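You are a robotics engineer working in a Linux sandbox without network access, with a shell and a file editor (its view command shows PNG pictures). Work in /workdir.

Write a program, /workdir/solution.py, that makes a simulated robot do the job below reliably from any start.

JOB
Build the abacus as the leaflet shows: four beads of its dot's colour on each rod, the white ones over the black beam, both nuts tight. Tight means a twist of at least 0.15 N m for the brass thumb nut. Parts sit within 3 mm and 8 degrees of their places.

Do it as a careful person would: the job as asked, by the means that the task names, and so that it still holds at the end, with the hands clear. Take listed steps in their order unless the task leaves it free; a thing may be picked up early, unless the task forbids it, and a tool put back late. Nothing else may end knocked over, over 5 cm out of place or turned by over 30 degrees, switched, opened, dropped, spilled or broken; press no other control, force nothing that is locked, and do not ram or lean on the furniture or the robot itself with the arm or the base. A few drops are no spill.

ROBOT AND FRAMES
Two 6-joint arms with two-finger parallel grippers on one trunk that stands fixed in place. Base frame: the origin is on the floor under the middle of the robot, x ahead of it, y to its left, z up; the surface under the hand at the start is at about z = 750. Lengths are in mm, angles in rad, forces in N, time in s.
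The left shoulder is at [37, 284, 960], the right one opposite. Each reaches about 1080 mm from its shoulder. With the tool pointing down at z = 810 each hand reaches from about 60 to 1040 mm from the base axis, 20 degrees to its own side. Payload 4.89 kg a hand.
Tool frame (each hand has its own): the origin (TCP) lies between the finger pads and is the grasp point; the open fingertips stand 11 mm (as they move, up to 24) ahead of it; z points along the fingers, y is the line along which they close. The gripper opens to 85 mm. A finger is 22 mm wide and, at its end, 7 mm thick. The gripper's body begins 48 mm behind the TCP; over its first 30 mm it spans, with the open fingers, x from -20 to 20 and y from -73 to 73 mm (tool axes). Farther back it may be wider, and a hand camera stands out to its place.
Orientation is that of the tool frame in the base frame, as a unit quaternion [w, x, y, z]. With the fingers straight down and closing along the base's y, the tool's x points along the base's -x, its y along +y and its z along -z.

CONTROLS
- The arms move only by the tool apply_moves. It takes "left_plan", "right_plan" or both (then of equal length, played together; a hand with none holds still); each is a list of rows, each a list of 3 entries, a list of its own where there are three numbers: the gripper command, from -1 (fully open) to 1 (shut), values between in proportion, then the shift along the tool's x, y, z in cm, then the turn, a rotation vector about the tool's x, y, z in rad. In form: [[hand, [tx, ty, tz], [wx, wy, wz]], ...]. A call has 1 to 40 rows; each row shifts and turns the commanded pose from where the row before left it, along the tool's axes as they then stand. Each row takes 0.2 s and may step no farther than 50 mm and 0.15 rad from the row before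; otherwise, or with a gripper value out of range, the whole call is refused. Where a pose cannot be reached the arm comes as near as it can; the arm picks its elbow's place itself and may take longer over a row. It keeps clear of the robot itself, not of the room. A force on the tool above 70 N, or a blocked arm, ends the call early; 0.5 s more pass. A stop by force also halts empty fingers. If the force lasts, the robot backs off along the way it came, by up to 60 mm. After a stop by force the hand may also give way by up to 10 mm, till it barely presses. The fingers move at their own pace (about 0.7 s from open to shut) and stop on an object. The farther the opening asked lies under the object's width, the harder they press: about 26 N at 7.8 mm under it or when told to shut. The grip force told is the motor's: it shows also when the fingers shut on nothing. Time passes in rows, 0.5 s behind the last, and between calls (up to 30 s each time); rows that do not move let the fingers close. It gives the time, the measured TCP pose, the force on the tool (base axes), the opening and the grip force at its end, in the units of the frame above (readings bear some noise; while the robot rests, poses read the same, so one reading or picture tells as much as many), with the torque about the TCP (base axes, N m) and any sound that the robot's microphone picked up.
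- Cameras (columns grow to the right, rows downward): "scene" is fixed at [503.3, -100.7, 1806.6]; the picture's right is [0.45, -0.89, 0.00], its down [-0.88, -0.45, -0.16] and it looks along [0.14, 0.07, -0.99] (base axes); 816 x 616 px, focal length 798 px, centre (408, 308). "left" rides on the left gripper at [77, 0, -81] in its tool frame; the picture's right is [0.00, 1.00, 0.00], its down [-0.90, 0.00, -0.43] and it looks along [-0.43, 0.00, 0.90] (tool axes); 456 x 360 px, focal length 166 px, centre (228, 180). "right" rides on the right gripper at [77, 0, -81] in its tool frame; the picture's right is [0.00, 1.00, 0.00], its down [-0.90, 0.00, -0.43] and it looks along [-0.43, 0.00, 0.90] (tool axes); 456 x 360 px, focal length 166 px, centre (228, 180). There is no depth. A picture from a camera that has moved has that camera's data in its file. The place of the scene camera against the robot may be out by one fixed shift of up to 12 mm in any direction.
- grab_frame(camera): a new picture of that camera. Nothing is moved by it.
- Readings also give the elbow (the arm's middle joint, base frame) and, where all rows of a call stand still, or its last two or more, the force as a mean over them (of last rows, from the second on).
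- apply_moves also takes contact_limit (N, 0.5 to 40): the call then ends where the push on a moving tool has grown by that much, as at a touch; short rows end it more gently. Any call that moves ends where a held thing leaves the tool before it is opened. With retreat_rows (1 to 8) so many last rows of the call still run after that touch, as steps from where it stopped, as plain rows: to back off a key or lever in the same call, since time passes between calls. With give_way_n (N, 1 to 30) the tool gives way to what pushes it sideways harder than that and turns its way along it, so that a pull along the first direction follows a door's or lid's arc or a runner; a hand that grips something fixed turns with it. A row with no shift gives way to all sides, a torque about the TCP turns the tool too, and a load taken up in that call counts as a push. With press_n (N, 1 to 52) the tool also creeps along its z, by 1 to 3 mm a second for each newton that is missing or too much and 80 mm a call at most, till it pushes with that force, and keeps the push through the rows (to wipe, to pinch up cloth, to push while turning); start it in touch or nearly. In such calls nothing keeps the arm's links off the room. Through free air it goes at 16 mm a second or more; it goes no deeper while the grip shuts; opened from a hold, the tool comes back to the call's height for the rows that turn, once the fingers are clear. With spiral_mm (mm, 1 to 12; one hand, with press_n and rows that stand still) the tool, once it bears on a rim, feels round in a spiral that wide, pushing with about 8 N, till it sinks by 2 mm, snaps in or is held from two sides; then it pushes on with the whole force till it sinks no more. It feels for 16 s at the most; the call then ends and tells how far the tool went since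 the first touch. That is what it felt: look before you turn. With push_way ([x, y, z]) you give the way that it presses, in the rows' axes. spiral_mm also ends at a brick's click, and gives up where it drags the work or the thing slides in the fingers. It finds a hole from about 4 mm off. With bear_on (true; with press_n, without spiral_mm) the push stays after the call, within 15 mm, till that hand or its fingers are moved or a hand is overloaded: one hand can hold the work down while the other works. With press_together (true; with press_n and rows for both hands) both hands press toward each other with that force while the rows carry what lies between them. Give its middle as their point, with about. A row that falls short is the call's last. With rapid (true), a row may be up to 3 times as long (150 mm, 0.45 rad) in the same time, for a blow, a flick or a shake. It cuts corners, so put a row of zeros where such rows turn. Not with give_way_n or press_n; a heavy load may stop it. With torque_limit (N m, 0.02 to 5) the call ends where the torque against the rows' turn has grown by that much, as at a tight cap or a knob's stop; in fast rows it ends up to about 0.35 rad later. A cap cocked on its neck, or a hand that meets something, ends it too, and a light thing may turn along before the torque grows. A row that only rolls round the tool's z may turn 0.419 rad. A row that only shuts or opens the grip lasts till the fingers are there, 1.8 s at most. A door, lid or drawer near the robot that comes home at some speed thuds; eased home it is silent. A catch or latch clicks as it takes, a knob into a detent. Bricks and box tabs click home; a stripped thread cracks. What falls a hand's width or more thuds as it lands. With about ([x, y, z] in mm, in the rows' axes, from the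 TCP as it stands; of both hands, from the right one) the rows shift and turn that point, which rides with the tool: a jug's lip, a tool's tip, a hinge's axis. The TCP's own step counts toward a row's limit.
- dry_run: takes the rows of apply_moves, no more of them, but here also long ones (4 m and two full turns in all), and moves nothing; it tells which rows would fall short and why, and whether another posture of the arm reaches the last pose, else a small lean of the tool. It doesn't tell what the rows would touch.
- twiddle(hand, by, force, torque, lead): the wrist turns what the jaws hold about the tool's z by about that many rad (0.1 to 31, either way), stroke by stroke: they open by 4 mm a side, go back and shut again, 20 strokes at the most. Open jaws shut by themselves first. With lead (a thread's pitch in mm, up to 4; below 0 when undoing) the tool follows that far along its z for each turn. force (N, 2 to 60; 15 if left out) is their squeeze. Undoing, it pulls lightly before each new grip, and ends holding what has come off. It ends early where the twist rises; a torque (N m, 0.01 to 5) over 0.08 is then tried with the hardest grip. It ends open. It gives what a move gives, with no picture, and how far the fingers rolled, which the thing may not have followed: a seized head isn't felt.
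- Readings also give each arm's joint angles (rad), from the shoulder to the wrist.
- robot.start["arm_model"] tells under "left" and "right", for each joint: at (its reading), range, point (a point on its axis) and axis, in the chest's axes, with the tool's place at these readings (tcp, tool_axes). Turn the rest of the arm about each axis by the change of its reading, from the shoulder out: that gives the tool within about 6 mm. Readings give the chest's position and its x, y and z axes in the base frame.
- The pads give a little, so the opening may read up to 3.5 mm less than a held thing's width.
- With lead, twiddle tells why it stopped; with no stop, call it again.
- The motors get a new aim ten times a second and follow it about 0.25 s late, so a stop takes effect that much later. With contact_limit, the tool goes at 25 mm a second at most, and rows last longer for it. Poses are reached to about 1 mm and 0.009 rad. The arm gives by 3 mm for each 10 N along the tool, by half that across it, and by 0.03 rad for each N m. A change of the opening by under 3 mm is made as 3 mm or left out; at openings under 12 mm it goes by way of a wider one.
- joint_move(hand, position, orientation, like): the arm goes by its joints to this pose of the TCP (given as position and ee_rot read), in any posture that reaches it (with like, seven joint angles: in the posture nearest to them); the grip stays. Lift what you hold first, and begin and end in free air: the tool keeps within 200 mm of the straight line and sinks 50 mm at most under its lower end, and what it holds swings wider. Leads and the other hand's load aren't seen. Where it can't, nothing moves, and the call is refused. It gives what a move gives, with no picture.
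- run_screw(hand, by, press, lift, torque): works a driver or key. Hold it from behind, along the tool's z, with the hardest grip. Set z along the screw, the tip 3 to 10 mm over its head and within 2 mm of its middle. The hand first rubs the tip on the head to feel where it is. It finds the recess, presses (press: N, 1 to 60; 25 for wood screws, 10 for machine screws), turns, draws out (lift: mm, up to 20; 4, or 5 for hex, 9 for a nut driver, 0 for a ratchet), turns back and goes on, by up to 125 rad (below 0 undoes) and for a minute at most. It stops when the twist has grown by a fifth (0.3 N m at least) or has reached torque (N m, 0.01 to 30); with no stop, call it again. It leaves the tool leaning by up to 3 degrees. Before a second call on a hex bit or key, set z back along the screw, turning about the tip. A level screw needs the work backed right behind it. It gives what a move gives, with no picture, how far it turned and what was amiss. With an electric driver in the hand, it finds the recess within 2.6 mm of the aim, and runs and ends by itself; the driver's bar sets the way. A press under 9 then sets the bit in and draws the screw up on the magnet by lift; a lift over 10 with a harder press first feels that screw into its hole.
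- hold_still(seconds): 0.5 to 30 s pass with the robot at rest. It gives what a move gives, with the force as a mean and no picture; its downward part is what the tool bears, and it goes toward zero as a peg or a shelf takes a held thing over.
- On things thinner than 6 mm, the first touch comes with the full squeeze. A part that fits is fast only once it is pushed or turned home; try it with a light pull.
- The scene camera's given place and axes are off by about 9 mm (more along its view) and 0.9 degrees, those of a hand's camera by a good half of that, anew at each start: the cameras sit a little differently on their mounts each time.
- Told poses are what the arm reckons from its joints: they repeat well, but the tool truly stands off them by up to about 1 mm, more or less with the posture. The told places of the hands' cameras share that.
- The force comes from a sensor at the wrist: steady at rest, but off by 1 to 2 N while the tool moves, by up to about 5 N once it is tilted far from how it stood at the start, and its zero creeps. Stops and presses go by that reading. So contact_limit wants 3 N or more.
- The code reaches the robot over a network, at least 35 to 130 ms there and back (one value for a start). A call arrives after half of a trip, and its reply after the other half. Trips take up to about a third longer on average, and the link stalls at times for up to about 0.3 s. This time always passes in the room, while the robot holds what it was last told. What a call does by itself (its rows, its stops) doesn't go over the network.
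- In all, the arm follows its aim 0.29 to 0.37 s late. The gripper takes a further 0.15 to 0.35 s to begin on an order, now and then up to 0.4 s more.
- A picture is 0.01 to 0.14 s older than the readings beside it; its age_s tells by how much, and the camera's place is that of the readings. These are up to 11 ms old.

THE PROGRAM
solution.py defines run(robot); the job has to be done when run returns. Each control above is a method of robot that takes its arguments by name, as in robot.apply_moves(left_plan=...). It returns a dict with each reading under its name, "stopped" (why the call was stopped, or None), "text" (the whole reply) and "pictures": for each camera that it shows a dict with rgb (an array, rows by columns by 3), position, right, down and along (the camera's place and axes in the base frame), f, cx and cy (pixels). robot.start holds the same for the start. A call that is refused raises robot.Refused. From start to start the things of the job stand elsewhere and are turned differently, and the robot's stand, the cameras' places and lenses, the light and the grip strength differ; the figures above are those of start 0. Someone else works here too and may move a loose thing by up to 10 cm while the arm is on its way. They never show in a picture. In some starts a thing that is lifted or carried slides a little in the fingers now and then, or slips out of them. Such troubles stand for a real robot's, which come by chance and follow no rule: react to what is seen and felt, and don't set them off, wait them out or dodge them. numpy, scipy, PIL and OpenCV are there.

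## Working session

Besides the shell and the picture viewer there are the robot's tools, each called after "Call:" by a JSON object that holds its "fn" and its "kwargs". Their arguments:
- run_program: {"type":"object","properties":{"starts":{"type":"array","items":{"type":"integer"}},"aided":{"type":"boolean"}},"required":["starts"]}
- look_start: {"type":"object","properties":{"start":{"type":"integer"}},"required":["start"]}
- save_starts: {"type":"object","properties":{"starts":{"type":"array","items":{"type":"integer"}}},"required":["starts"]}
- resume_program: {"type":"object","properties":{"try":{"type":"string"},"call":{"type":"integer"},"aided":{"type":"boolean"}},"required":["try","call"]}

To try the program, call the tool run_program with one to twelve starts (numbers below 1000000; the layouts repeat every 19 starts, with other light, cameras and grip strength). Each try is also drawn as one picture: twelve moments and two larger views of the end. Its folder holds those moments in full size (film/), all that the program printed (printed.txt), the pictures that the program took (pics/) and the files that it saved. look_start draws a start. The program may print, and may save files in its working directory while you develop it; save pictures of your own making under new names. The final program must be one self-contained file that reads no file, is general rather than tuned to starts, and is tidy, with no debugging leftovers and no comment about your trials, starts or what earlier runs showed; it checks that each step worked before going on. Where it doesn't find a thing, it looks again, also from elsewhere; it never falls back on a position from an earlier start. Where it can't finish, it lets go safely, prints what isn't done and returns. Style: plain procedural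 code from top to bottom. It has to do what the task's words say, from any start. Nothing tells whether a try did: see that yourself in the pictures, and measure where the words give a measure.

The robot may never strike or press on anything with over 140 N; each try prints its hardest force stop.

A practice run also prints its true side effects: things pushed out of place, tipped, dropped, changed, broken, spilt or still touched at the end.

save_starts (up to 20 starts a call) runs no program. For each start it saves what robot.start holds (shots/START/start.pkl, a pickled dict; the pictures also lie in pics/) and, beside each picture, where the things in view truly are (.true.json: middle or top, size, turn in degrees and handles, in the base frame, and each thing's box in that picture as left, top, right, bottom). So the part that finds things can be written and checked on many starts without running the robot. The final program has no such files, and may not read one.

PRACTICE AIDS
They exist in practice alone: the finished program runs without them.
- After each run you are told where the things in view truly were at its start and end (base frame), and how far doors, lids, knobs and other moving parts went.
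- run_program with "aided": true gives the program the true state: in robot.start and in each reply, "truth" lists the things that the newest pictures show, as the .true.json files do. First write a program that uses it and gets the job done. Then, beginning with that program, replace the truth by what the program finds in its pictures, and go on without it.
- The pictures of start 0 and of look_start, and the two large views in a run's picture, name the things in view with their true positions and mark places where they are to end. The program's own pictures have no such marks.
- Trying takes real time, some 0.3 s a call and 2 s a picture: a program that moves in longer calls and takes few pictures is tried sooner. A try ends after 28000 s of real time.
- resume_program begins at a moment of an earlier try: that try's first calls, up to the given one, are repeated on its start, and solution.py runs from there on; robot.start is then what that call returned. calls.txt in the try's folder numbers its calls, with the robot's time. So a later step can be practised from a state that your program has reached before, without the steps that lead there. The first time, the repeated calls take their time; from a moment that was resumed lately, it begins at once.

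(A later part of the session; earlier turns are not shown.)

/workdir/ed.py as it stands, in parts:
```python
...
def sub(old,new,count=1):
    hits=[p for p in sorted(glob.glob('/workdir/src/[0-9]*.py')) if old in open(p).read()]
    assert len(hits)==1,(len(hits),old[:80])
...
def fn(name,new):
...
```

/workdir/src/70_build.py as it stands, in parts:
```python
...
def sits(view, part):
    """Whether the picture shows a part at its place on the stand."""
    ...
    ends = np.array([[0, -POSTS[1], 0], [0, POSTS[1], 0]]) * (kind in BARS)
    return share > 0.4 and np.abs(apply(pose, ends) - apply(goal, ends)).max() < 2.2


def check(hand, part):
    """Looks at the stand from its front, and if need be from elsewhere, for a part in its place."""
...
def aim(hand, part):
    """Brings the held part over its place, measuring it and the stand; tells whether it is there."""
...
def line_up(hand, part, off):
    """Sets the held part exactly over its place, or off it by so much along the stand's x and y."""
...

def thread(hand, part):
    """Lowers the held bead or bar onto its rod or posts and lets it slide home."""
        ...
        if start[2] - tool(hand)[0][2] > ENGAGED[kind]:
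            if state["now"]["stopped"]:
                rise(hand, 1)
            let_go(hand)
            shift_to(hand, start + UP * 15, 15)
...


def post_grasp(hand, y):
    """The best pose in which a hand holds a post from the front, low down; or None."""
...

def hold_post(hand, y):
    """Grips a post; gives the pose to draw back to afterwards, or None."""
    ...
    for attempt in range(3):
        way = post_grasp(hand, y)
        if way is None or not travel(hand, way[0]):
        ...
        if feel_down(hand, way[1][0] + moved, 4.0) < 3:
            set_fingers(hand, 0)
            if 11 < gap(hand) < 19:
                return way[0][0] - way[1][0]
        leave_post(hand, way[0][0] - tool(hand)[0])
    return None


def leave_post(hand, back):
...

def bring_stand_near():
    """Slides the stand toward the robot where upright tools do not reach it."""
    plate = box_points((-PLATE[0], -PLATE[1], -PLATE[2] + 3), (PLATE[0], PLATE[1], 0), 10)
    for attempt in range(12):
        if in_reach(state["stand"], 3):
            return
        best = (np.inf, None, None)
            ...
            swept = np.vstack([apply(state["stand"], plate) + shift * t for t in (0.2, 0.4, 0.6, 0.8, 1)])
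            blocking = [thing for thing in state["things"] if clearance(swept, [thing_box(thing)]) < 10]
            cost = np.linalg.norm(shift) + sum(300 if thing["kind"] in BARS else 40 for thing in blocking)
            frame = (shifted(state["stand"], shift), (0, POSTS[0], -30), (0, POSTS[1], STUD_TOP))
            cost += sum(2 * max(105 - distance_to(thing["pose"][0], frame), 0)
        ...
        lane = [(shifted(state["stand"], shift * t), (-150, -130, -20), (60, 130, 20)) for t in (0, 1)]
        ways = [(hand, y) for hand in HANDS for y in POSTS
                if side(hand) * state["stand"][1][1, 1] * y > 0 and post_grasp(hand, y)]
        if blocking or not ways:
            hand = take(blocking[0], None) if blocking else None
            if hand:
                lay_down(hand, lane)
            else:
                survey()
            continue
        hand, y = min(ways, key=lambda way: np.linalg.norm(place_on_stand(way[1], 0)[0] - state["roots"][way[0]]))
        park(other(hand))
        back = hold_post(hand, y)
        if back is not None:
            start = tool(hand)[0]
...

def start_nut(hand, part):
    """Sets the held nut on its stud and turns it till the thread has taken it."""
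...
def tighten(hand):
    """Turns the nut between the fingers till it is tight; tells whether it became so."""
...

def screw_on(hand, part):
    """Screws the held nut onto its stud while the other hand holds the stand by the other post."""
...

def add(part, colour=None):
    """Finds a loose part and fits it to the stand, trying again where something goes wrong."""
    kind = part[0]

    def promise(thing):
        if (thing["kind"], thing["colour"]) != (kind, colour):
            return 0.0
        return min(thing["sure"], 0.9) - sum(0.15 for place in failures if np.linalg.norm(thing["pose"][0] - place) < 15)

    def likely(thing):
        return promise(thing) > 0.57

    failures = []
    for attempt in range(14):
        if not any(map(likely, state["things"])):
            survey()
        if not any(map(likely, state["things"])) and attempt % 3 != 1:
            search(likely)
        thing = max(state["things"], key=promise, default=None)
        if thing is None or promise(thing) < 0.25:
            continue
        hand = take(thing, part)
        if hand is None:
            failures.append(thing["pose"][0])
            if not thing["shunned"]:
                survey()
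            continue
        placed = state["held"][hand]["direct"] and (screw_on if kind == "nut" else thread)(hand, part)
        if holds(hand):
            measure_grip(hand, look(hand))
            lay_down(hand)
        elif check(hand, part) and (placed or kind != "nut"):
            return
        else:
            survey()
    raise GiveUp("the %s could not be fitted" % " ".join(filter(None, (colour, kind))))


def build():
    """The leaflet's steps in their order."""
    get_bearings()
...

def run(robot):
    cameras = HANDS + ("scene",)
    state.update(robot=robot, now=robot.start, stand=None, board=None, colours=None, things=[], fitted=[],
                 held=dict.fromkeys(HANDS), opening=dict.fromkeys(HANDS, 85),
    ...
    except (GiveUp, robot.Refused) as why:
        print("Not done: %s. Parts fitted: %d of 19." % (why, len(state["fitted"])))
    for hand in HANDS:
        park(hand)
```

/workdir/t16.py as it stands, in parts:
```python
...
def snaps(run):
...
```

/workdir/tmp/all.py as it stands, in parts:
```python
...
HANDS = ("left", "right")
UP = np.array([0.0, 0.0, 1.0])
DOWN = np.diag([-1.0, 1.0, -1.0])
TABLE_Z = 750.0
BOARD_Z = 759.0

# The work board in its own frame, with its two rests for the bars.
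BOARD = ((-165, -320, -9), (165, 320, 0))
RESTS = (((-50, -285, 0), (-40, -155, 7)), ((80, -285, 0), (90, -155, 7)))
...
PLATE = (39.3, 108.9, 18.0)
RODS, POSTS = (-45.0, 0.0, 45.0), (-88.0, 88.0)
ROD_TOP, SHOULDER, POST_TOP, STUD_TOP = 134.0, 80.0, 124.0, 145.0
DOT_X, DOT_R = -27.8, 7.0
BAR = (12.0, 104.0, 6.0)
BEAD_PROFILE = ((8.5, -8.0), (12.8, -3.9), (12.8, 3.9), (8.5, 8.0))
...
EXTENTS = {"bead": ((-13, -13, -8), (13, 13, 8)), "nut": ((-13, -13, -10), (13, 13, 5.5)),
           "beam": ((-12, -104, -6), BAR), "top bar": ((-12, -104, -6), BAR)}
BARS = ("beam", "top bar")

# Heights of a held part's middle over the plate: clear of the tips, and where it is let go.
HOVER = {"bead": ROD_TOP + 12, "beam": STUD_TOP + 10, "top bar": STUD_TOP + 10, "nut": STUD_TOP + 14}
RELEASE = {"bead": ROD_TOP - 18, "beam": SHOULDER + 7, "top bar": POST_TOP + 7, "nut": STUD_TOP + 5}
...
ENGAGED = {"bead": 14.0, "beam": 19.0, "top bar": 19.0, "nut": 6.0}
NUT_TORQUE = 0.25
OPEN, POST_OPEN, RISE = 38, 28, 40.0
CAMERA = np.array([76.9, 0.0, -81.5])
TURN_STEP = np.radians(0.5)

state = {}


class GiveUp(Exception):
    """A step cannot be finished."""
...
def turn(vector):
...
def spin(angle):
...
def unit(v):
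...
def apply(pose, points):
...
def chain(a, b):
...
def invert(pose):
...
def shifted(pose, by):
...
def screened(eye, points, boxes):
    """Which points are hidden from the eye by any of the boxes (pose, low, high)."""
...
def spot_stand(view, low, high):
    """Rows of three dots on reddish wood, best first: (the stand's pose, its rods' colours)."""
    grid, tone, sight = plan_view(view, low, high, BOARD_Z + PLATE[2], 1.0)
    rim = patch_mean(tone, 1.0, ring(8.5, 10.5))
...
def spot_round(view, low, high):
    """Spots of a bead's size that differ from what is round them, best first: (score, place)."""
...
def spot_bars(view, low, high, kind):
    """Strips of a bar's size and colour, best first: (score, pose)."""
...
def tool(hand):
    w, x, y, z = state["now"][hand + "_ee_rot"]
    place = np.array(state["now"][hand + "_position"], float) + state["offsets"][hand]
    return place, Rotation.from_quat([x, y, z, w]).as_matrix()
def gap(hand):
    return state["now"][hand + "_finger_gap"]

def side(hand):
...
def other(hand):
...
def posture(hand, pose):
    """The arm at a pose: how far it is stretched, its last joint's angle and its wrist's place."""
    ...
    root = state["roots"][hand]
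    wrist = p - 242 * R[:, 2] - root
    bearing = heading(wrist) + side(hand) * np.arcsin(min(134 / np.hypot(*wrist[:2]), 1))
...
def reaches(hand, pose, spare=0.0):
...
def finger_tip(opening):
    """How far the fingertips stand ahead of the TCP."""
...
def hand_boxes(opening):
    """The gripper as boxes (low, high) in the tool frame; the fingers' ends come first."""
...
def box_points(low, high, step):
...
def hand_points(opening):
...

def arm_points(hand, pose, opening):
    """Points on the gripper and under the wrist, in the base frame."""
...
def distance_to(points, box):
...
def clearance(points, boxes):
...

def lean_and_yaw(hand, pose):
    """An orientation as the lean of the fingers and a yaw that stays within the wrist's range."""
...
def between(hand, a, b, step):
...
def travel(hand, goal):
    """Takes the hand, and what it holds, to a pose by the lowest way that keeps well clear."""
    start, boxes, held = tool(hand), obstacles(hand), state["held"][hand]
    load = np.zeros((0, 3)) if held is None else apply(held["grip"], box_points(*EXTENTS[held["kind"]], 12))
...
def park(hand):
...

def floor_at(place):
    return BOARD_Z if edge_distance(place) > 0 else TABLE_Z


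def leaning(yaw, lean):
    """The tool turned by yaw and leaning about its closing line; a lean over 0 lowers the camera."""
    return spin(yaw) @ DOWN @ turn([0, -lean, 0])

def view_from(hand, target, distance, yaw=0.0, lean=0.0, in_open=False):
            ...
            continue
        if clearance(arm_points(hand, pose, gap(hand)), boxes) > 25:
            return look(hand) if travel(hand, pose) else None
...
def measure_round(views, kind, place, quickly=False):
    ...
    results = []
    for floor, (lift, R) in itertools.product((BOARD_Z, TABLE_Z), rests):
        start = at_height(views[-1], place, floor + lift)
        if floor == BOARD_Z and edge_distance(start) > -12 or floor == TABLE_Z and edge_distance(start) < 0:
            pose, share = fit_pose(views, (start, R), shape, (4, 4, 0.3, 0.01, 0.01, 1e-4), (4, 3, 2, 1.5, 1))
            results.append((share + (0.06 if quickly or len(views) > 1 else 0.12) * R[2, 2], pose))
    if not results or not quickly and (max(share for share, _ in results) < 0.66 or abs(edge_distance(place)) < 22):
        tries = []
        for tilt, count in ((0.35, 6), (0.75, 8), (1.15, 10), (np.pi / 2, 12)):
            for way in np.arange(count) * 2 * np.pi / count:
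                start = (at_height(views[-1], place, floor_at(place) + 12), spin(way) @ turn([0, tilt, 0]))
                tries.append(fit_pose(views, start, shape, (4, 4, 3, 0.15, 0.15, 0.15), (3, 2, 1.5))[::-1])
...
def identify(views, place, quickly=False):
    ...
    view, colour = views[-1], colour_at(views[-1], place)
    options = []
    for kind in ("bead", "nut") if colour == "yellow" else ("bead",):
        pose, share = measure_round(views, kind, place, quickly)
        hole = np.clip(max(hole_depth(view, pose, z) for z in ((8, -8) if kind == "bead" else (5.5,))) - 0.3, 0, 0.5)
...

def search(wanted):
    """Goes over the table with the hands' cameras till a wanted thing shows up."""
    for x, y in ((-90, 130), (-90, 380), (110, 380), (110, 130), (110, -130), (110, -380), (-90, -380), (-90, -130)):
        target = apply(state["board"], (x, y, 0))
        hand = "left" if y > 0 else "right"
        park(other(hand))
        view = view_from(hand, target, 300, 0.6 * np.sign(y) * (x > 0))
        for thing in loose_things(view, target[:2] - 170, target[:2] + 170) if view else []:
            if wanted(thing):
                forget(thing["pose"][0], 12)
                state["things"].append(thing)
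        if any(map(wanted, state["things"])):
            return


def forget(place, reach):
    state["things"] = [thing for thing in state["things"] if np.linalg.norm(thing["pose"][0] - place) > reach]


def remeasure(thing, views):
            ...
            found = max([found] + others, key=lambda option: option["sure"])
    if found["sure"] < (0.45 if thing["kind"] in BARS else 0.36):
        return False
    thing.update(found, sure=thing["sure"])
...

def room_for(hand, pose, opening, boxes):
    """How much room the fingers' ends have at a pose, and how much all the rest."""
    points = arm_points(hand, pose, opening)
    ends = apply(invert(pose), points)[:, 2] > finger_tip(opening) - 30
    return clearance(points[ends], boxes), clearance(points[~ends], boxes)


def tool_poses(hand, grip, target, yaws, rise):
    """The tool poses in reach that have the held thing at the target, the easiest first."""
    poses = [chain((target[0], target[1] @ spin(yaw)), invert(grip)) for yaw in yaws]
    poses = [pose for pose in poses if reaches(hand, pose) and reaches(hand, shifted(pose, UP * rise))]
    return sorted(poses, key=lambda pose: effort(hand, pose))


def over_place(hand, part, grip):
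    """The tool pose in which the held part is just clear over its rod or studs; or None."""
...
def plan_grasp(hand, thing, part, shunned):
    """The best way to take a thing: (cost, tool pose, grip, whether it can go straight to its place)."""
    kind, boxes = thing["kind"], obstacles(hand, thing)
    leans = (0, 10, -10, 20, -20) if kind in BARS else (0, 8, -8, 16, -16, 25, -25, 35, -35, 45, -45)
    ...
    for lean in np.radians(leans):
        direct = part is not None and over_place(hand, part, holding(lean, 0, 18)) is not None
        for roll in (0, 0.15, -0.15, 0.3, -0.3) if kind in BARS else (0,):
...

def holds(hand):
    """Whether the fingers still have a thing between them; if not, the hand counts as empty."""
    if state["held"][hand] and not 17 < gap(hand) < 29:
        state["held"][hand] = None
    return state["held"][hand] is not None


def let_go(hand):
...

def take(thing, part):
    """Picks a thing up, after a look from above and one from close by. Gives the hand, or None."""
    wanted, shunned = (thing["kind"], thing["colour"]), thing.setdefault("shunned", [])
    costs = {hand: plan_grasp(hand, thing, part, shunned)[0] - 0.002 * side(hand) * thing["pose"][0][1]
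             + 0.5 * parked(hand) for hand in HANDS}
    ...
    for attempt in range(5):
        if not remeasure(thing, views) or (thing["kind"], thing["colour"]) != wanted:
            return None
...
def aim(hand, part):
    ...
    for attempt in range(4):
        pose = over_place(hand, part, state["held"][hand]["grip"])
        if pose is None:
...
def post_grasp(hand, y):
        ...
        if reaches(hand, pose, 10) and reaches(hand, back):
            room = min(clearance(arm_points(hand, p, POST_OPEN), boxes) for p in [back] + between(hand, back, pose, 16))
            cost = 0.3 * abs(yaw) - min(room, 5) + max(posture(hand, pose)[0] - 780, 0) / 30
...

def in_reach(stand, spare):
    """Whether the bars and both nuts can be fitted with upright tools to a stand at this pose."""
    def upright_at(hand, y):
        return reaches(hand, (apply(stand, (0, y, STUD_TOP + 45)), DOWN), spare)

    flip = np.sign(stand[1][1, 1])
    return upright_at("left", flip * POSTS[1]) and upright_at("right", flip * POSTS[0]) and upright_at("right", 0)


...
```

View /workdir/tmp/a.png

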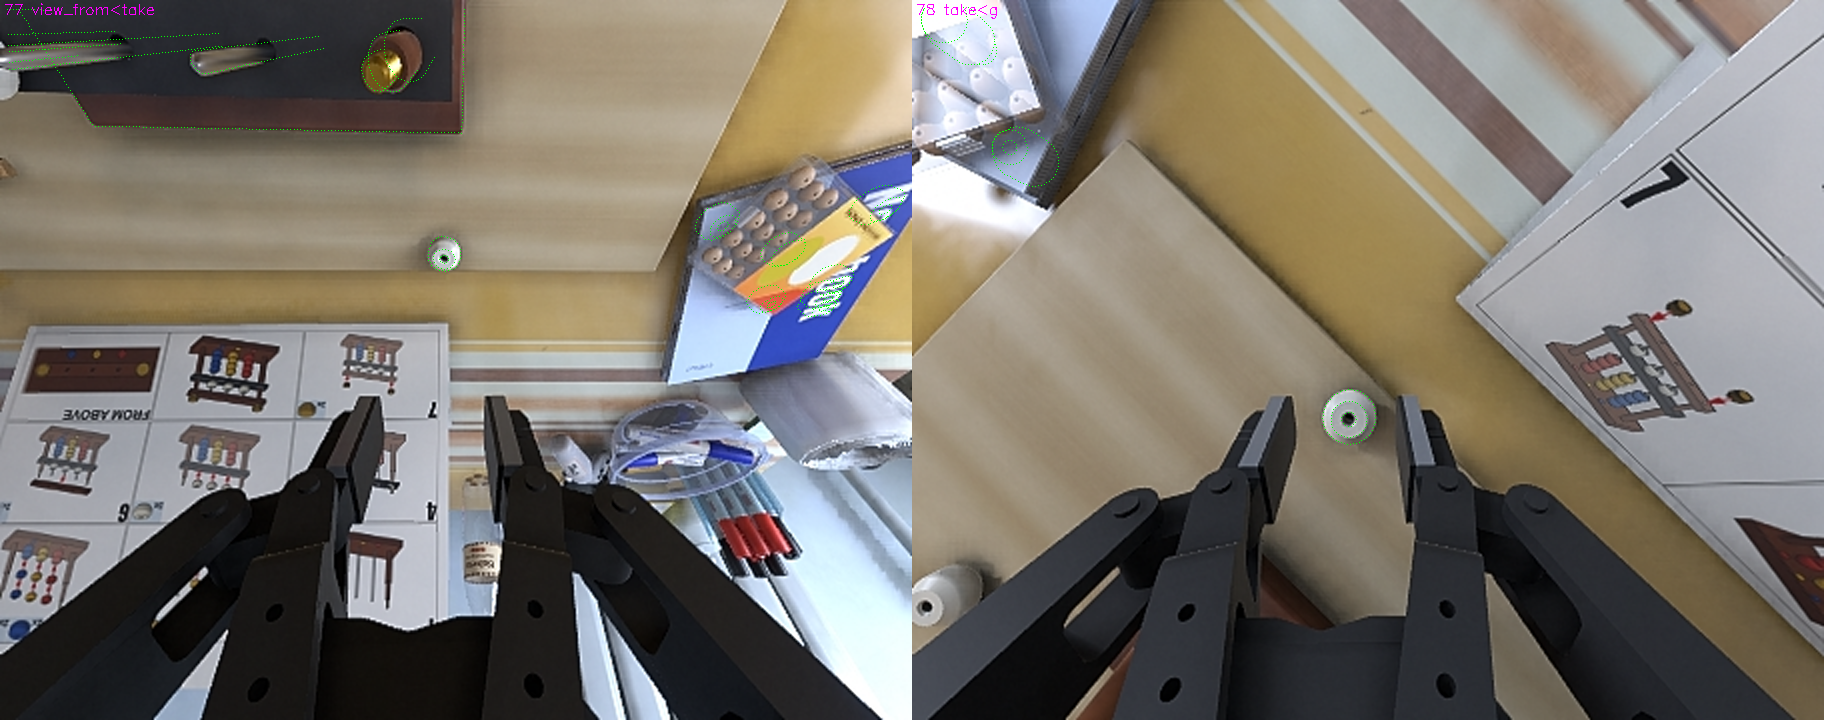

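```bash
cd /workdir && python3 - <<'E'
import re,glob,numpy as np
for f in sorted(glob.glob('runs/01[12]_*/trace.txt')):
    T=open(f).read(); out=[f[5:-10].ljust(12)]
    for name,pat in (('sits',r'sits = True sh (\S+)'),('sitsF',r'sits = False sh (\S+)'),('track',r'track_stand = True.* sh (\S+)'),('trackF',r'track_stand = False.* sh (\S+)'),('grip',r'measure_grip = True.* sh (\S+)'),('gripF',r'measure_grip = False.* sh (\S+)'),('bead',r'remeasure = True bead.* last (\S+)'),('nut',r'remeasure = True nut.* last (\S+)'),('bar',r'remeasure = True (?:beam|top).* last (\S+)'),('remF',r'remeasure = False.* last (\S+)')):
        v=np.array(re.findall(pat,T),float)
        if len(v): out.append('%s %.2f/%.2f'%(name,v.min(),np.median(v)) if name[-1]!='F' else '%s n%d max%.2f'%(name,len(v),v.max()))
    print(' '.join(out))
E
cat t7.py; grep -h "feel_down stopped" runs/012_*/trace.txt | grep -v "left the" | wc -l; grep -h "line_up" runs/012_*/trace.txt | wc -l;  grep -h "add>" runs/012_*/trace.txt | wc -l
```

```text
011_start0   sits 0.59/0.72 track 0.48/0.76 trackF n51 max0.38 grip 0.51/0.76 bead 0.35/0.76 bar 0.52/0.74
011_start6   sits 0.63/0.73 track 0.56/0.77 grip 0.66/0.75 bead 0.58/0.79 nut 0.22/0.62 bar 0.54/0.57
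011_start9   sits 0.43/0.67 track 0.62/0.78 grip 0.61/0.70 bead 0.40/0.71 nut 0.38/0.39 bar 0.41/0.82 remF n2 max0.39
012_start0   sits 0.60/0.71 track 0.62/0.77 grip 0.64/0.76 bead 0.59/0.74 nut 0.32/0.42 bar 0.67/0.71
012_start1   sits 0.52/0.65 track 0.50/0.76 grip 0.52/0.81 bead 0.43/0.69 nut 0.34/0.40 bar 0.45/0.66
012_start11  sits 0.53/0.65 track 0.50/0.75 grip 0.52/0.74 bead 0.36/0.76 nut 0.35/0.44 bar 0.71/0.73
012_start15  sits 0.56/0.69 track 0.61/0.78 grip 0.59/0.71 bead 0.40/0.74 nut 0.30/0.42 bar 0.63/0.69 remF n2 max0.28
012_start2   sits 0.43/0.63 sitsF n3 max0.04 track 0.48/0.74 grip 0.52/0.74 bead 0.42/0.68 bar 0.50/0.52 remF n11 max0.44
012_start3   sits 0.49/0.68 track 0.60/0.75 grip 0.62/0.79 bead 0.40/0.76 nut 0.32/0.44 bar 0.73/0.74 remF n1 max0.36
012_start4   sits 0.65/0.65 track 0.75/0.75 grip 0.68/0.84 bead 0.78/0.81
012_start5   sits 0.58/0.74 track 0.67/0.78 grip 0.49/0.80 bead 0.47/0.78 nut 0.35/0.51 bar 0.80/0.81
012_start7   sits 0.58/0.72 track 0.50/0.76 grip 0.56/0.70 bead 0.59/0.76 nut 0.34/0.43 bar 0.66/0.67 remF n2 max0.28
012_start9   sits 0.48/0.59 sitsF n3 max0.01 track 0.68/0.72 grip 0.62/0.67 bead 0.57/0.78
from dev import *
for s in STARTS:
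    L,st,T=layout(s); st=dict(st); st['colours']=tuple(st['colours'])
    V=[logview(d,st) for d in L]
    state['board']=board_behind(state['stand']); state['mounts']['scene']=np.zeros(6)
    calibrate_scene(V[-1]); v=remount(V[-1],state['mounts']['scene']); m=state['board'][0][:2]
    t0=time.time(); ok=track_stand([v]); state['things']=loose_things(v,m-(250,520),m+(200,520))
    B=[t for t in T if 'bead' in t['name']]; P=np.array([t['centre'] for t in B]); o=[]
    for t in sorted(state['things'],key=lambda t:(t['kind'],t['colour'] or '',-t['sure'])):
        d=np.linalg.norm((P-t['pose'][0])[:,:2],axis=1);k=d.argmin()
        o.append('%s%s%.2f'%('' if t['kind']!='bead' and d[k]>12 or d[k]<8 and t['colour'] and t['colour'] in B[k]['name'] else '?',(t['colour'] or t['kind'].upper())[0],t['sure']))
    print(s,ok,round(time.time()-t0),*o)
    o=[];t0=time.time()
    for t,tr in zip(B,P):
        th=min(state['things'],key=lambda q:np.linalg.norm(q['pose'][0]-tr))
        c=[plan_grasp(h,th,('bead',0,8),[]) for h in HANDS]; b=min(c,key=lambda x:x[0])
        o.append('%.1f/%s'%(b[0],'-' if b[1] is None else round(np.degrees(lean_of(b[2])))))
    print('    ',round(time.time()-t0),*o)
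18
160
159
```

```bash
cd /workdir && rm -rf src_v2 && cp -r src src_v2 && python3 - <<'E'
from ed import *
# ---- exact room for the hand and wrist
fn('arm_points','')
sub('''def lean_and_yaw(hand, pose):''','''def room_for(hand, pose, opening, boxes):
    """How much room the fingers' ends have at a pose, and how much the rest of the hand and wrist."""
    points = hand_points(round(opening))
    ends = points[:, 2] > finger_tip(opening) - 30
    _, _, inner, across = posture(hand, pose)
    links = np.vstack([inner + np.outer(np.arange(-15, 136, 10) * side(hand), across),
                       np.linspace(inner, apply(pose, (0, 0, -WRIST)), 11)])
    rest = min(clearance(apply(pose, points[~ends]), boxes), clearance(links, boxes) - LINK_RADIUS)
    if state["stand"] is not None:
        body = [(pose, low, high) for low, high in hand_boxes(opening)[4:]]
        rest = min(rest, clearance(apply(state["stand"], UPRIGHTS), body) - 3)
    return clearance(apply(pose, points[ends]), boxes), rest


def lean_and_yaw(hand, pose):''')
sub('''def room_for(hand, pose, opening, boxes):
    """How much room the fingers' ends have at a pose, and how much all the rest."""
    points = arm_points(hand, pose, opening)
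    ends = apply(invert(pose), points)[:, 2] > finger_tip(opening) - 30
    return clearance(points[ends], boxes), clearance(points[~ends], boxes)


''','')
sub('wrist = p - 242 * R[:, 2] - root','wrist = p - WRIST * R[:, 2] - root')
sub('''DOT_X, DOT_R = -27.8, 7.0
''','''UPRIGHTS = np.array([(0, y, top - down) for ys, top in ((RODS, ROD_TOP), (POSTS, STUD_TOP))
                     for y in ys for down in range(0, 130, 8)])
DOT_X, DOT_R = -27.8, 7.0
''')
sub('''OPEN, POST_OPEN, RISE = 38, 28, 40.0
CAMERA = np.array([76.9, 0.0, -81.5])
''','''OPEN, POST_OPEN, RISE = 38, 28, 40.0
CARRY_Z = BOARD_Z + 52

# The arm: its wrist behind the TCP, its links, and the camera's place in the tool frame.
WRIST, LINK_RADIUS = 242.0, 58.0
CAMERA = np.array([76.9, 0.0, -81.5])
''')
sub('clearance(arm_points(hand, pose, gap(hand)), boxes) > 25','min(room_for(hand, pose, gap(hand), boxes)) > 25')
sub('min(clearance(arm_points(hand, p, POST_OPEN), boxes) for p in [back] + between(hand, back, pose, 16))',
    'min(min(room_for(hand, p, POST_OPEN, boxes)) for p in [back] + between(hand, back, pose, 16))')
fn('travel','''
def low_routes(start, goal, held):
    """Ways that carry a thing close over the board and climb only near their upper end."""
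    low, high = sorted((start, goal), key=lambda pose: pose[0][2])
    level = low[0][2] + max(CARRY_Z - apply(low, held["grip"][0])[2], 0)
    if high[0][2] - level < 50:
        return
    top = np.append(high[0][:2], level)
    feet = [top + r * spin(k * np.pi / 6)[:, 0] for r in (75, 110, 150, 200) for k in range(12)]
    for foot in sorted(feet, key=lambda foot: np.linalg.norm(foot - top) + 0.15 * np.linalg.norm(foot - low[0])
                       - 0.7 * min(edge_distance(foot), 130)):
        for over in (0, 25) if edge_distance(foot) > 25 else ():
            stops = [low, (foot, low[1]), (np.append(foot[:2], high[0][2] + over), high[1]), shifted(high, UP * over), high]
            yield stops if low is start else stops[::-1]


def high_routes(hand, start, goal):
    """The straight way, then ways that rise ever higher and draw in toward the shoulder."""
    def raised(pose, z, back):
        inward = unit((state["roots"][hand] - pose[0]) * (1, 1, 0))
        return shifted(pose, UP * max(z - pose[0][2], 0) + back * inward)

    yield [start, goal]
    for back, z in itertools.product((0, 70, 140), (860, 910, 960, 1000, 1050)):
        yield [start, raised(start, z, back), raised(goal, z, back), goal]


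def poses_along(hand, stops, step):
    legs = [(a, b) for a, b in zip(stops, stops[1:])
            if np.linalg.norm(a[0] - b[0]) > 0.5 or np.abs(a[1] - b[1]).max() > 0.005]
    return [pose for a, b in legs for pose in between(hand, a, b, step)]


def travel(hand, goal):
    """Takes the hand, and what it holds, to a pose by a way that keeps clear; tells whether it got there."""
    start, boxes, held = tool(hand), obstacles(hand), state["held"][hand]
    load = held and apply(held["grip"], box_points(*EXTENTS[held["kind"]], 6))

    def room(pose):
        if not reaches(hand, pose, -4):
            return -99.0
        return min(*room_for(hand, pose, gap(hand), boxes), clearance(apply(pose, load), boxes) if held else np.inf)

    def margin(stops, least):
        worst = np.inf
        for pose in stops[1:-1] + poses_along(hand, stops, 15):
            wanted = min([18.0 if held else 25.0] + [free + 0.15 * np.linalg.norm(pose[0] - end) for end, free in ends])
            worst = min(worst, room(pose) - wanted)
            if worst < least:
                break
        return worst

    ends = [(start[0], room(start) - 2), (goal[0], room(goal) - 2)]
    route = next((stops for stops in (low_routes(start, goal, held) if held else ()) if margin(stops, 0) >= 0), None)
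    best = 0 if route else -12
    for stops in high_routes(hand, start, goal):
        if best >= 0:
            break
        best, route = max((best, route), (margin(stops, best), stops), key=lambda option: option[0])
    if route is None or not follow(hand, poses_along(hand, route, 25 if held else 40)):
        return False
    if 2.5 < np.linalg.norm(tool(hand)[0] - goal[0]) < 15:
        glide(hand, goal)
    return np.linalg.norm(tool(hand)[0] - goal[0]) < 5
''')
fn('obstacles','''
def fixtures(but=None):
    """Boxes round the table and all that stands or lies on it."""
    boxes = [((np.zeros(3), np.eye(3)), (0, -2000, 0), (2000, 2000, TABLE_Z))] + stand_boxes()
    if state["board"] is not None:
        boxes += [(state["board"], low, high) for low, high in (BOARD,) + RESTS] + [leaflet_box()]
    return boxes + [thing_box(thing) for thing in state["things"] if thing is not but]


def obstacles(hand):
    """Boxes round all that a hand has to keep clear of, the other hand included."""
    return fixtures() + [(tool(other(hand)), low, high) for low, high in hand_boxes(gap(other(hand)))]
''')
fn('tool_poses','''
def tool_poses(hand, grip, target, yaws, rise, spare=0.0):
    """The tool poses in reach that have the held thing at the target, the easiest first."""
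    poses = [chain((target[0], target[1] @ spin(yaw)), invert(grip)) for yaw in yaws]
    poses = [pose for pose in poses if reaches(hand, pose, spare) and reaches(hand, shifted(pose, UP * rise), spare)]
    return sorted(poses, key=lambda pose: effort(hand, pose))
''')
fn('over_place','''
def over_place(hand, part, grip, boxes, spare=0.0):
    """The tool pose in which the held part is just clear over its rod or studs; or None."""
    kind, y, _ = part
    if kind == "nut" and (hand != hand_beside(y) or abs(lean_of(grip)) > 0.06):
        return None
    for pose in tool_poses(hand, grip, place_on_stand(y, HOVER[kind]), yaws_of(kind), 15, spare):
        lowered = shifted(pose, UP * (RELEASE[kind] - HOVER[kind]))
        if min(room_for(hand, lowered, OPEN, boxes)) > (2.5 if kind == "bead" else -3):
            return pose
    return None
''')
sub('''def tool_poses(hand''','''def hand_beside(y):
    """The hand on the side of this post."""
    return "left" if state["stand"][1][1, 1] * y > 0 else "right"


def tool_poses(hand''')
sub('kind, boxes = thing["kind"], obstacles(hand, thing)','kind, boxes = thing["kind"], fixtures(thing)')
sub('direct = part is not None and over_place(hand, part, holding(lean, 0, 18)) is not None','direct = part is not None and over_place(hand, part, holding(lean, 0, 18), boxes, 10) is not None')
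sub('pose = over_place(hand, part, state["held"][hand]["grip"])','pose = over_place(hand, part, state["held"][hand]["grip"], obstacles(hand))')
fn('in_reach','''
def in_reach(stand, spare):
    """Whether the bars and both nuts can be fitted with upright tools to a stand at this pose."""
    def upright_at(hand, y, more):
        return reaches(hand, (apply(stand, (0, y, HOVER["nut"] + 33)), DOWN), spare + more)

    return all(upright_at(hand_beside(y), y, 10) for y in POSTS) and upright_at("right", 0, 0)
''')
E
grep -n "arm_points\|obstacles(" src/*.py
```

```text
src/40_motion.py:208:    start, boxes, held = tool(hand), obstacles(hand), state["held"][hand]
src/50_survey.py:40:def obstacles(hand):
src/50_survey.py:61:    boxes, screens = obstacles(hand), stand_boxes() if in_open else []
src/60_handle.py:176:    held, boxes = state["held"][hand], obstacles(hand)
src/70_build.py:29:        pose = over_place(hand, part, state["held"][hand]["grip"], obstacles(hand))
src/70_build.py:93:    boxes, best = obstacles(hand), (np.inf, None)
```

```bash
cd /workdir && python3 - <<'E'
from ed import *
fn('floor_at','''
def floor_at(place):
    """The height of what lies under a place: the stand's plate, the board or the table."""
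    if np.all(np.abs(apply(invert(state["stand"]), place)[:2]) < PLATE[:2]):
        return PLATE_Z
    return BOARD_Z if edge_distance(place) > 0 else TABLE_Z
''')
sub('BOARD_Z + PLATE[2]','PLATE_Z',0) if False else None
import glob
for p in glob.glob('src/[0-9]*.py'):
    s=open(p).read(); open(p,'w').write(s.replace('BOARD_Z + PLATE[2]','PLATE_Z'))
sub('''TABLE_Z = 750.0
BOARD_Z = 759.0
''','''TABLE_Z, BOARD_Z, PLATE_Z = 750.0, 759.0, 777.0
''')
sub('''    for floor, (lift, R) in itertools.product((BOARD_Z, TABLE_Z), rests):
        start = at_height(views[-1], place, floor + lift)
        if floor == BOARD_Z and edge_distance(start) > -12 or floor == TABLE_Z and edge_distance(start) < 0:
''','''    for floor, (lift, R) in itertools.product((PLATE_Z, BOARD_Z, TABLE_Z), rests):
        start = at_height(views[-1], place, floor + lift)
        if floor == floor_at(start) or floor == BOARD_Z and abs(edge_distance(start)) < 12:
''')
sub('''        tries = []
        for tilt, count in''','''        tries = []
        place = at_height(views[-1], place, floor_at(at_height(views[-1], place, PLATE_Z + 12)) + 12)
        for tilt, count in''')
sub('''start = (at_height(views[-1], place, floor_at(place) + 12), spin(way) @ turn([0, tilt, 0]))''','''start = (place, spin(way) @ turn([0, tilt, 0]))''')
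sub('''    options = []
    for kind in ("bead", "nut") if colour == "yellow" else ("bead",):
''','''    kinds, options = ("bead",), []
    if colour == "yellow":
        kinds = ("nut",) if any(fitted[0] == "beam" for fitted in state["fitted"]) else ("bead", "nut")
    for kind in kinds:
''')
fn('loose_things','''
def loose_things(view, low, high, on_plate=False):
    """What a picture shows lying between two corners: round the stand, or else on its plate."""
    plate, *frame = stand_boxes()
    view, found = dict(view, screens=view["screens"] + frame + [leaflet_box()]), []
    for kind in BARS:
        if not on_plate and all(fitted[0] != kind for fitted in state["fitted"]):
            bars = [(score, measure_bar([view], kind, pose, range(-27, 28, 9)))
                    for score, pose in spot_bars(view, low, high, kind)]
            bars = [dict(bar, sure=bar["sure"] + score) for score, bar in bars
                    if bar["sure"] > 0.4 and distance_to(bar["pose"][0], plate) > 8]
            found += sorted(bars, key=lambda bar: -bar["sure"])[:1]
    taken = [thing_box(bar) for bar in found if bar["sure"] > 0.8] + [plate] * (not on_plate)
    for score, place in spot_round(view, low, high):
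        if clearance(place[None], taken) > 3 and screened(view["pose"][0], place[None], [plate])[0] == on_plate:
            thing = identify([view], place, quickly=not on_plate)
            if on_plate:
                thing["sure"] *= clearance(thing["pose"][0][None], frame) > 7
            else:
                thing["sure"] += 0.15 if thing["colour"] == "white" else 0.5 * min(score, 0.6)
            if thing["sure"] > 0.5 and (thing["colour"] or thing["kind"] == "nut"):
                thing["sure"] += min(edge_distance(place) + 70, 0) / 200 + 0.1 * on_plate
                found.append(thing)
    return found
''')
fn('search','''
def search(wanted):
    """Goes round the stand and over the table with the hands' cameras till a wanted thing shows up."""
    round_stand = [(apply(state["stand"], (0, y, 0)), 240, yaw, lean)
                   for y, yaw, lean in ((0, 0, 0.5), (40, -1.3, 0.3), (-40, 1.3, 0.3))]
    over_table = [(apply(state["board"], (x, y, 0)), 300, -0.6 * np.sign(y) * (x > 0), 0)
                  for x, y in ((-90, -130), (-90, -380), (110, -380), (110, -130),
                               (110, 130), (110, 380), (-90, 380), (-90, 130))]
    for index, (target, distance, yaw, lean) in enumerate(round_stand + over_table):
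        hand = "left" if target[1] > state["stand"][0][1] + 1 else "right"
        park(other(hand))
        view = view_from(hand, target, distance, yaw, lean)
        for on_plate in (False, True)[:1 + (index < len(round_stand))] if view else ():
            for thing in filter(wanted, loose_things(view, target[:2] - 170, target[:2] + 170, on_plate)):
                forget(thing["pose"][0], 12)
                state["things"].append(thing)
        if any(map(wanted, state["things"])):
            return
''')
sub('''    if found["sure"] < (0.45 if thing["kind"] in BARS else 0.36):
''','''    astray = thing["kind"] not in BARS and edge_distance(place) < -45
    if found["sure"] < (0.27 if len(views) > 1 else 0.5 if astray else 0.35):
''')
fn('holds','''
def holds(hand):
    """Whether the fingers still have a thing between them; if it has gone, they open."""
    if state["held"][hand] and not 17 < gap(hand) < 29:
        let_go(hand)
    return state["held"][hand] is not None
''')
sub('''def take(thing, part):''','''def sort_of(thing):
    return thing["kind"], thing["colour"]


def take(thing, wanted, part):''')
sub('''    wanted, shunned = (thing["kind"], thing["colour"]), thing.setdefault("shunned", [])
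''','''    shunned = thing.setdefault("shunned", [])
''')
sub('''not remeasure(thing, views) or (thing["kind"], thing["colour"]) != wanted:''','''not remeasure(thing, views) or sort_of(thing) != wanted:''')
sub('''    if state["now"]["stopped"]:
        rise(hand, 1)
    place, axes''','''    shift_to(hand, np.append(grasp[0][:2], tool(hand)[0][2] + bool(state["now"]["stopped"])))
    place, axes''')
sub('''    set_fingers(hand, 0)
    if not holds(hand):
        let_go(hand)
    rise(hand, RISE, 8)
    if not holds(hand):
        return None
''','''    set_fingers(hand, 0)
    gripped = holds(hand)
    rise(hand, RISE, 8)
    if not (gripped and holds(hand)):
        return None
''')
sub('return share > 0.4 and np.abs(apply(pose, ends)','return share > 0.3 and np.abs(apply(pose, ends)')
sub('''    plate = box_points((-PLATE[0], -PLATE[1], -PLATE[2] + 3), (PLATE[0], PLATE[1], 0), 10)
    for attempt in range(12):
''','''    plate = box_points((-PLATE[0], -PLATE[1], -PLATE[2] + 3), (PLATE[0], PLATE[1], 0), 10)
    misses = []
    for attempt in range(16):
''')
sub('''            blocking = [thing for thing in state["things"] if clearance(swept, [thing_box(thing)]) < 10]
''','''            blocking = [thing for thing in state["things"]
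                        if clearance(swept, [thing_box(thing)]) < 10 and thing["sure"] - 0.15 * misses_at(thing, misses) > 0.4]
''')
sub('''        ways = [(hand, y) for hand in HANDS for y in POSTS
                if side(hand) * state["stand"][1][1, 1] * y > 0 and post_grasp(hand, y)]
        if blocking or not ways:
            hand = take(blocking[0], None) if blocking else None
            if hand:
                lay_down(hand, lane)
            else:
                survey()
            continue
        hand, y = min(ways, key=lambda way: np.linalg.norm(place_on_stand(way[1], 0)[0] - state["roots"][way[0]]))
        park(other(hand))
        back = hold_post(hand, y)
''','''        if blocking:
            hand = take(blocking[0], sort_of(blocking[0]), None)
            if hand:
                lay_down(hand, lane)
            else:
                misses.append(blocking[0]["pose"][0])
                survey()
            continue
        y = min(POSTS, key=lambda y: np.linalg.norm(place_on_stand(y, 0)[0] - state["roots"][hand_beside(y)])
                + 1000 * (post_grasp(hand_beside(y), y, fixtures()) is None))
        hand = hand_beside(y)
        park(other(hand))
        back = hold_post(hand, y)
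''')
sub('''def post_grasp(hand, y):''','''def post_grasp(hand, y, boxes):''')
sub('''    boxes, best = obstacles(hand), (np.inf, None)
''','''    best = (np.inf, None)
''')
sub('way = post_grasp(hand, y)','way = post_grasp(hand, y, obstacles(hand))')
sub('''def bring_stand_near():''','''def misses_at(thing, misses):
    return sum(np.linalg.norm(thing["pose"][0] - place) < 15 for place in misses)


def bring_stand_near():''')
fn('start_nut','''
def aim_nut(hand, part):
    """As aim; the nut must also lie on the tool's axis, about which it will be turned."""
    return aim(hand, part) and abs(state["held"][hand]["grip"][0][0]) < 1.5


def turn_in(hand):
    """Turns the nut under a light push, as far as the wrist goes; gives the turn."""
    rows = int(np.clip((2.3 - posture(hand, tool(hand))[1]) / 0.1, 5, 16))
    play(hand, [(np.zeros(3), (0, 0, 0.1))] * rows, press_n=5)


def start_nut(hand, part):
    """Sets the held nut on its stud and turns it till the thread has taken it."""
    for off in ((0, 0), (0, 0), (1, 0), (-1, 0), (0, 1), (0, -1)):
        if not (holds(hand) and aim_nut(hand, part)):
            return False
        line_up(hand, part, off)
        start = tool(hand)
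        feel_down(hand, start[0] - UP * (HOVER["nut"] - RELEASE["nut"]), 1.0, 3.0)
        turn_in(hand)
        if not holds(hand):
            return False
        if start[0][2] - tool(hand)[0][2] > ENGAGED["nut"]:
            return True
        glide(hand, (tool(hand)[0], start[1]))
        shift_to(hand, start[0], 3)
    return False


def nut_on_stud(hand, part):
    """Where a nut is that stands on the stud, at whatever height; or None."""
    _, y, z = part
    view = view_from(hand, place_on_stand(y, z)[0], 190, 0, 0.6)
    for up in range(0, 13, 2) if view and track_stand([view]) else ():
        if sits(view, ("nut", y, z + up)):
            return place_on_stand(y, z + up)[0]
    return None


def grip_nut(hand, part):
    """Grips a nut that stands loose on its stud, and turns it in."""
    grip, place = holding(0, 0, 17), nut_on_stud(hand, part)
    pose = over_place(hand, part, grip, obstacles(hand))
    if place is None or pose is None or not travel(hand, shifted(pose, UP * 15)):
        return False
    settle(hand, shifted(pose, UP * 15))
    feel_down(hand, place - pose[1] @ grip[0], 2.0)
    state["held"][hand] = {"kind": "nut", "colour": None, "grip": grip}
    set_fingers(hand, 0)
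    if holds(hand):
        turn_in(hand)
    return holds(hand)
'''.replace('; gives the turn',''))
fn('screw_on','''
def screw_on(hand, part, begin):
    """Screws a nut tight while the other hand holds the stand by the other post.
    begin brings the hand with the nut onto the thread."""
    back = hold_post(other(hand), -part[1])
    if back is None:
        return
    if begin(hand, part):
        if tighten(hand):
            state["tight"].add(part)
        let_go(hand)
        rise(hand, 35, 8)
    leave_post(other(hand), back)
    park(other(hand))


def finished(hand, part):
    """Whether a part that has left the hand sits in its place; a loose nut is tightened first."""
    if part[0] == "nut" and part not in state["tight"]:
        hand = hand_beside(part[1])
        park(other(hand))
        if nut_on_stud(hand, part) is not None:
            screw_on(hand, part, grip_nut)
    return (part[0] != "nut" or part in state["tight"]) and check(hand, part)
''')
fn('add','''
def add(part, colour=None):
    """Finds a loose part and fits it to the stand, trying again where something goes wrong."""
    kind, wanted, misses, released_by = part[0], (part[0], colour), [], None

    def promise(thing):
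        if sort_of(thing) != wanted and {sort_of(thing), wanted} != LOOK_ALIKE:
            return 0.0
        return min(thing["sure"], 0.9) - 0.35 * (sort_of(thing) != wanted) - 0.15 * misses_at(thing, misses)

    def likely(thing):
        return promise(thing) > 0.57

    for attempt in range(16):
        if not any(map(likely, state["things"])):
            survey()
        if not any(map(likely, state["things"])) and attempt % 3 != 2:
            if released_by and finished(released_by, part):
                return
            search(likely)
        thing = max(state["things"], key=promise, default=None)
        if thing is None or promise(thing) < 0.2:
            continue
        hand = take(thing, wanted, part)
        if hand is None:
            misses.append(thing["pose"][0])
            if not thing["shunned"]:
                survey()
            continue
        if state["held"][hand]["direct"] and kind != "nut":
            thread(hand, part)
        elif state["held"][hand]["direct"] and aim_nut(hand, part):
            screw_on(hand, part, start_nut)
        if holds(hand):
            lay_down(hand)
            continue
        if finished(hand, part):
            return
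        released_by = hand
        survey()
    raise GiveUp("the %s could not be fitted" % " ".join(filter(None, (colour, kind))))
''')
sub('''    held, boxes = state["held"][hand], obstacles(hand)
    kind, lean''','''    measure_grip(hand, look(hand))
    held, boxes = state["held"][hand], obstacles(hand)
    kind, lean''')
sub('''BARS = ("beam", "top bar")
''','''BARS = ("beam", "top bar")
LOOK_ALIKE = {("bead", "yellow"), ("nut", None)}
''')
sub('things=[], fitted=[],','things=[], fitted=[], tight=set(),')
sub('''    for hand in HANDS:
        park(hand)''' + "\n" if False else '''        print("Not done: %s. Parts fitted: %d of 19." % (why, len(state["fitted"])))
    for hand in HANDS:
        park(hand)''','''        print("Not done: %s. Parts fitted: %d of 19." % (why, len(state["fitted"])))
    for hand in HANDS:
        withdraw(hand)''')
sub('''def run(robot):''','''def withdraw(hand):
    """Sets down whatever the hand still has, and takes it clear."""
    try:
        if holds(hand):
            lay_down(hand)
    except GiveUp:
        feel_down(hand, np.append(tool(hand)[0][:2], TABLE_Z), 5.0)
    if gap(hand) < POST_OPEN:
        let_go(hand)
    park(hand)


def run(robot):''')
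E
python3 - <<'E'
import re
p='/workdir/src/70_build.py'; s=open(p).read()
print(s[s.index('def thread'):s.index('def post_grasp')])
E
```

```text
def thread(hand, part):
    """Lowers the held bead or bar onto its rod or posts and lets it slide home."""
    kind = part[0]
    for off in ((0, 0), (0, 0), (1.3, 0), (-1.3, 0), (0, 1.2), (0, -1.2)):
        if not aim(hand, part):
            return False
        line_up(hand, part, off)
        start = tool(hand)[0]
        if feel_down(hand, start - UP * 12, 1.5, 3.0) < 1.5:
            feel_down(hand, start - UP * (HOVER[kind] - RELEASE[kind]), 2.0 if kind in BARS else 3.0)
        if not holds(hand):
            return True
        if start[2] - tool(hand)[0][2] > ENGAGED[kind]:
            if state["now"]["stopped"]:
                rise(hand, 1)
            let_go(hand)
            shift_to(hand, start + UP * 15, 15)
            return True
        shift_to(hand, start, 5)
    return False
```

```bash
cd /workdir && python3 - <<'E'
from ed import *
fn('thread','''
def thread(hand, part):
    """Lowers the held bead or bar onto its rod or posts and lets it slide home."""
    kind = part[0]
    for off in ((0, 0), (0, 0), (1.3, 0), (-1.3, 0), (0, 1.2), (0, -1.2)):
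        if not (holds(hand) and aim(hand, part)):
            return
        line_up(hand, part, off)
        start = tool(hand)[0]
        if feel_down(hand, start - UP * 12, 1.5, 3.0) < 1.5:
            feel_down(hand, start - UP * (HOVER[kind] - RELEASE[kind]), 2.0 if kind in BARS else 3.0)
        if start[2] - tool(hand)[0][2] > ENGAGED[kind]:
            rise(hand, bool(state["now"]["stopped"]))
            let_go(hand)
            shift_to(hand, start + UP * 15, 15)
            return
        shift_to(hand, start, 5)
''')
E
cat > t17.py <<'E'
from dev import *
from t16 import snaps
import dev
def put(h,pose,g=38):
    x,y,z,w=Rotation.from_matrix(pose[1]).as_quat()
    state['now'].update({h+'_position':pose[0]-state['offsets'][h],h+'_ee_rot':[w,x,y,z],h+'_finger_gap':g,'stopped':None})
ROUTE=[]
def fake_follow(h,poses,**k):
    ROUTE[:]=poses
    if poses: put(h,poses[-1],gap(h))
    return True
dev.follow=fake_follow
for run in sys.argv[1:]:
    o=[];T=[]
    for call,name,a,st in snaps(run):
        if name!='add': continue
        state.update(st); state['now']={}; state['tight']=set()
        for h in HANDS: put(h,rest_pose(h))
        part=a[0]; col=a[1] if len(a)>1 else None
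        c=[t for t in state['things'] if sort_of(t)==(part[0],col)]
        if not c: continue
        th=max(c,key=lambda t:min(t['sure'],.9))
        t0=time.time(); P={h:plan_grasp(h,th,part,[]) for h in HANDS}; h=min(HANDS,key=lambda h:P[h][0]); t1=time.time()
        cost,g,grip,direct=P[h]
        if g is None: o.append(part[0][:2]+':NONE'); continue
        if not direct: o.append('%s:%s-indirect'%(part[0][:2],h[0])); continue
        forget(th['pose'][0],0); state['held'][h]={'kind':part[0],'colour':col,'grip':grip}; put(h,shifted(g,UP*RISE),25)
        goal=over_place(h,part,grip,obstacles(h)); goal=shifted(goal,state['stand'][1]@(-45*(part[0] in BARS),0,6))
        t2=time.time(); ok=travel(h,goal); t3=time.time()
        Z=np.array([p[0] for p in ROUTE]); hi=Z[Z[:,2]>Z[0,2]+30]
        o.append('%s:%s%.1f/%s%.0f/%.0f'%(part[0][:2],h[0],cost,'' if ok else 'FAIL',min(map(edge_distance,hi)),np.linalg.norm((hi-goal[0])[:,:2],axis=1).max())); T.append((t1-t0,t3-t2))
    print(run,*o,'time',np.max(T,0),np.mean(T,0))
E
python3 t17.py 012_start0 012_start1 012_start2 012_start3 012_start5 012_start7 012_start11 012_start15 011_start9 011_start6
```

```text
012_start0 be:l0.2/-61/433 be:r0.0/105/110 be:l0.0/105/110 be:l0.0/105/110 be:r0.0/105/110 be:l0.0/105/110 be:r0.0/105/110 be:r0.0/104/110 be:r0.0/104/110 be:r0.4/11/103 be:l0.0/105/110 be:r0.0/104/110 be:r0.2/106/150 be:r0.0/104/110 be:l0.5/106/200 be:l0.0/104/150 to:r0.6/118/200 nu:r0.1/104/110 nu:l0.0/104/110 time [0.79 1.35] [0.42 0.49]
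012_start1 be:r0.5/103/75 be:r0.0/103/110 be:r0.2/102/110 be:r0.0/103/110 be:r0.0/103/110 be:r0.0/103/110 be:r0.0/103/110 be:r0.0/102/110 be:r0.0/102/110 be:l0.8/10/195 be:l0.4/102/75 be:r0.6/102/110 be:r0.2/92/200 be:l0.4/56/290 be:l0.4/109/150 be:r0.0/93/110 to:r0.5/44/110 nu:r0.0/122/110 nu:l-indirect time [1.54 1.46] [0.44 0.53]
012_start2 be:l1.1/111/75 be:r0.2/102/75 be:r0.6/104/75 be:l1.1/107/150 be:l0.8/108/75 be:r0.4/104/110 be:r0.2/102/110 be:r0.2/103/110 be:r0.4/105/110 be:r0.4/105/110 be:r0.4/104/75 be:r0.4/105/75 be:r0.1/114/200 be:l1.1/35/236 be:l0.4/101/200 be:l0.2/55/110 to:r1.5/-24/377 time [0.5  2.09] [0.34 0.54]
012_start3 be:r0.0/105/110 be:r0.2/111/75 be:l0.0/105/110 be:l0.2/105/200 be:l0.0/105/110 be:l0.0/105/110 be:l0.0/105/110 be:l0.2/109/110 be:l0.2/108/110 be:l0.0/105/110 be:l0.6/109/110 be:r0.2/80/200 be:l1.2/-1/136 be:l0.0/95/150 be:l0.0/105/110 to:r0.3/85/110 nu:r0.0/105/110 nu:l0.3/102/217 time [1.55 1.46] [0.51 0.51]
012_start5 be:r0.4/104/75 be:r0.0/104/110 be:r0.0/104/110 be:r0.0/104/110 be:r0.0/103/110 be:r0.0/103/110 be:r0.0/104/110 be:r0.9/106/110 be:r0.6/103/110 be:r0.7/103/200 be:r0.2/-43/377 be:r0.0/103/110 be:r0.2/88/200 be:l1.1/20/159 be:l0.8/43/200 be:l0.8/42/200 to:r0.1/41/200 nu:r-indirect nu:r-indirect time [2.88 1.24] [0.46 0.53]
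012_start7 be:r0.1/105/110 be:r0.1/105/110 be:r0.6/104/150 be:r0.0/105/110 be:r0.2/106/110 be:r0.0/106/110 be:r0.0/106/110 be:r0.0/106/110 be:r0.1/106/110 be:r0.0/106/110 be:r0.0/106/110 be:r0.2/106/110 be:r0.6/117/200 be:l0.2/7/242 be:r1.7/29/94 be:l0.0/106/110 to:r0.3/84/110 nu:r0.1/106/110 nu:l-indirect time [1.15 0.91] [0.38 0.37]
012_start11 be:l0.2/100/75 be:l0.2/101/75 be:l0.2/104/110 be:l0.0/104/110 be:l0.1/105/110 be:l0.0/106/110 be:l0.2/103/110 be:l1.9/112/75 be:l0.0/106/150 be:l0.5/29/116 be:l0.0/106/110 be:l0.0/105/110 be:r0.2/92/200 be:l0.2/57/150 be:l0.0/118/150 be:l0.4/126/150 to:r0.2/92/200 nu:r0.0/46/110 time [5.4  1.07] [0.57 0.44]
012_start15 be:r0.0/110/75 be:l0.2/102/200 be:l0.0/104/200 be:r0.0/104/110 be:r0.0/104/110 be:l0.0/104/110 be:r0.1/105/110 be:r0.0/105/110 be:l0.0/105/110 be:r0.4/107/110 be:l0.0/105/110 be:l0.0/105/110 be:r0.0/105/150 be:l-indirect be:l0.0/104/110 be:l0.0/105/110 to:r0.2/85/110 nu:r0.1/103/110 nu:l0.0/104/110 time [1.19 0.95] [0.4 0.4]
011_start9 be:l0.4/102/75 be:l0.4/104/75 be:l0.4/104/75 be:l0.4/105/110 be:l0.2/102/75 be:l0.2/102/110 be:l0.4/105/75 be:l0.4/105/75 be:l0.4/105/75 be:l0.6/104/200 be:l0.2/102/75 be:l0.2/102/75 be:r0.3/60/200 be:l0.0/111/200 be:l0.0/29/150 be:l0.9/101/75 to:r1.9/57/200 time [0.45 1.08] [0.31 0.38]
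011_start6 be:r0.0/104/110 be:r0.2/105/110 be:l0.0/105/110 be:l0.0/29/150 be:l0.0/105/110 be:l0.0/105/110 be:r0.0/105/110 be:r0.0/106/110 be:r0.1/106/110 be:l0.0/106/110 be:l0.0/106/110 be:l0.0/106/110 be:r0.0/80/200 be:l0.4/8/161 be:l0.0/106/110 be:l0.0/106/150 to:r0.2/78/200 nu:r0.1/105/110 nu:l0.0/105/110 time [0.56 1.51] [0.38 0.51]
```

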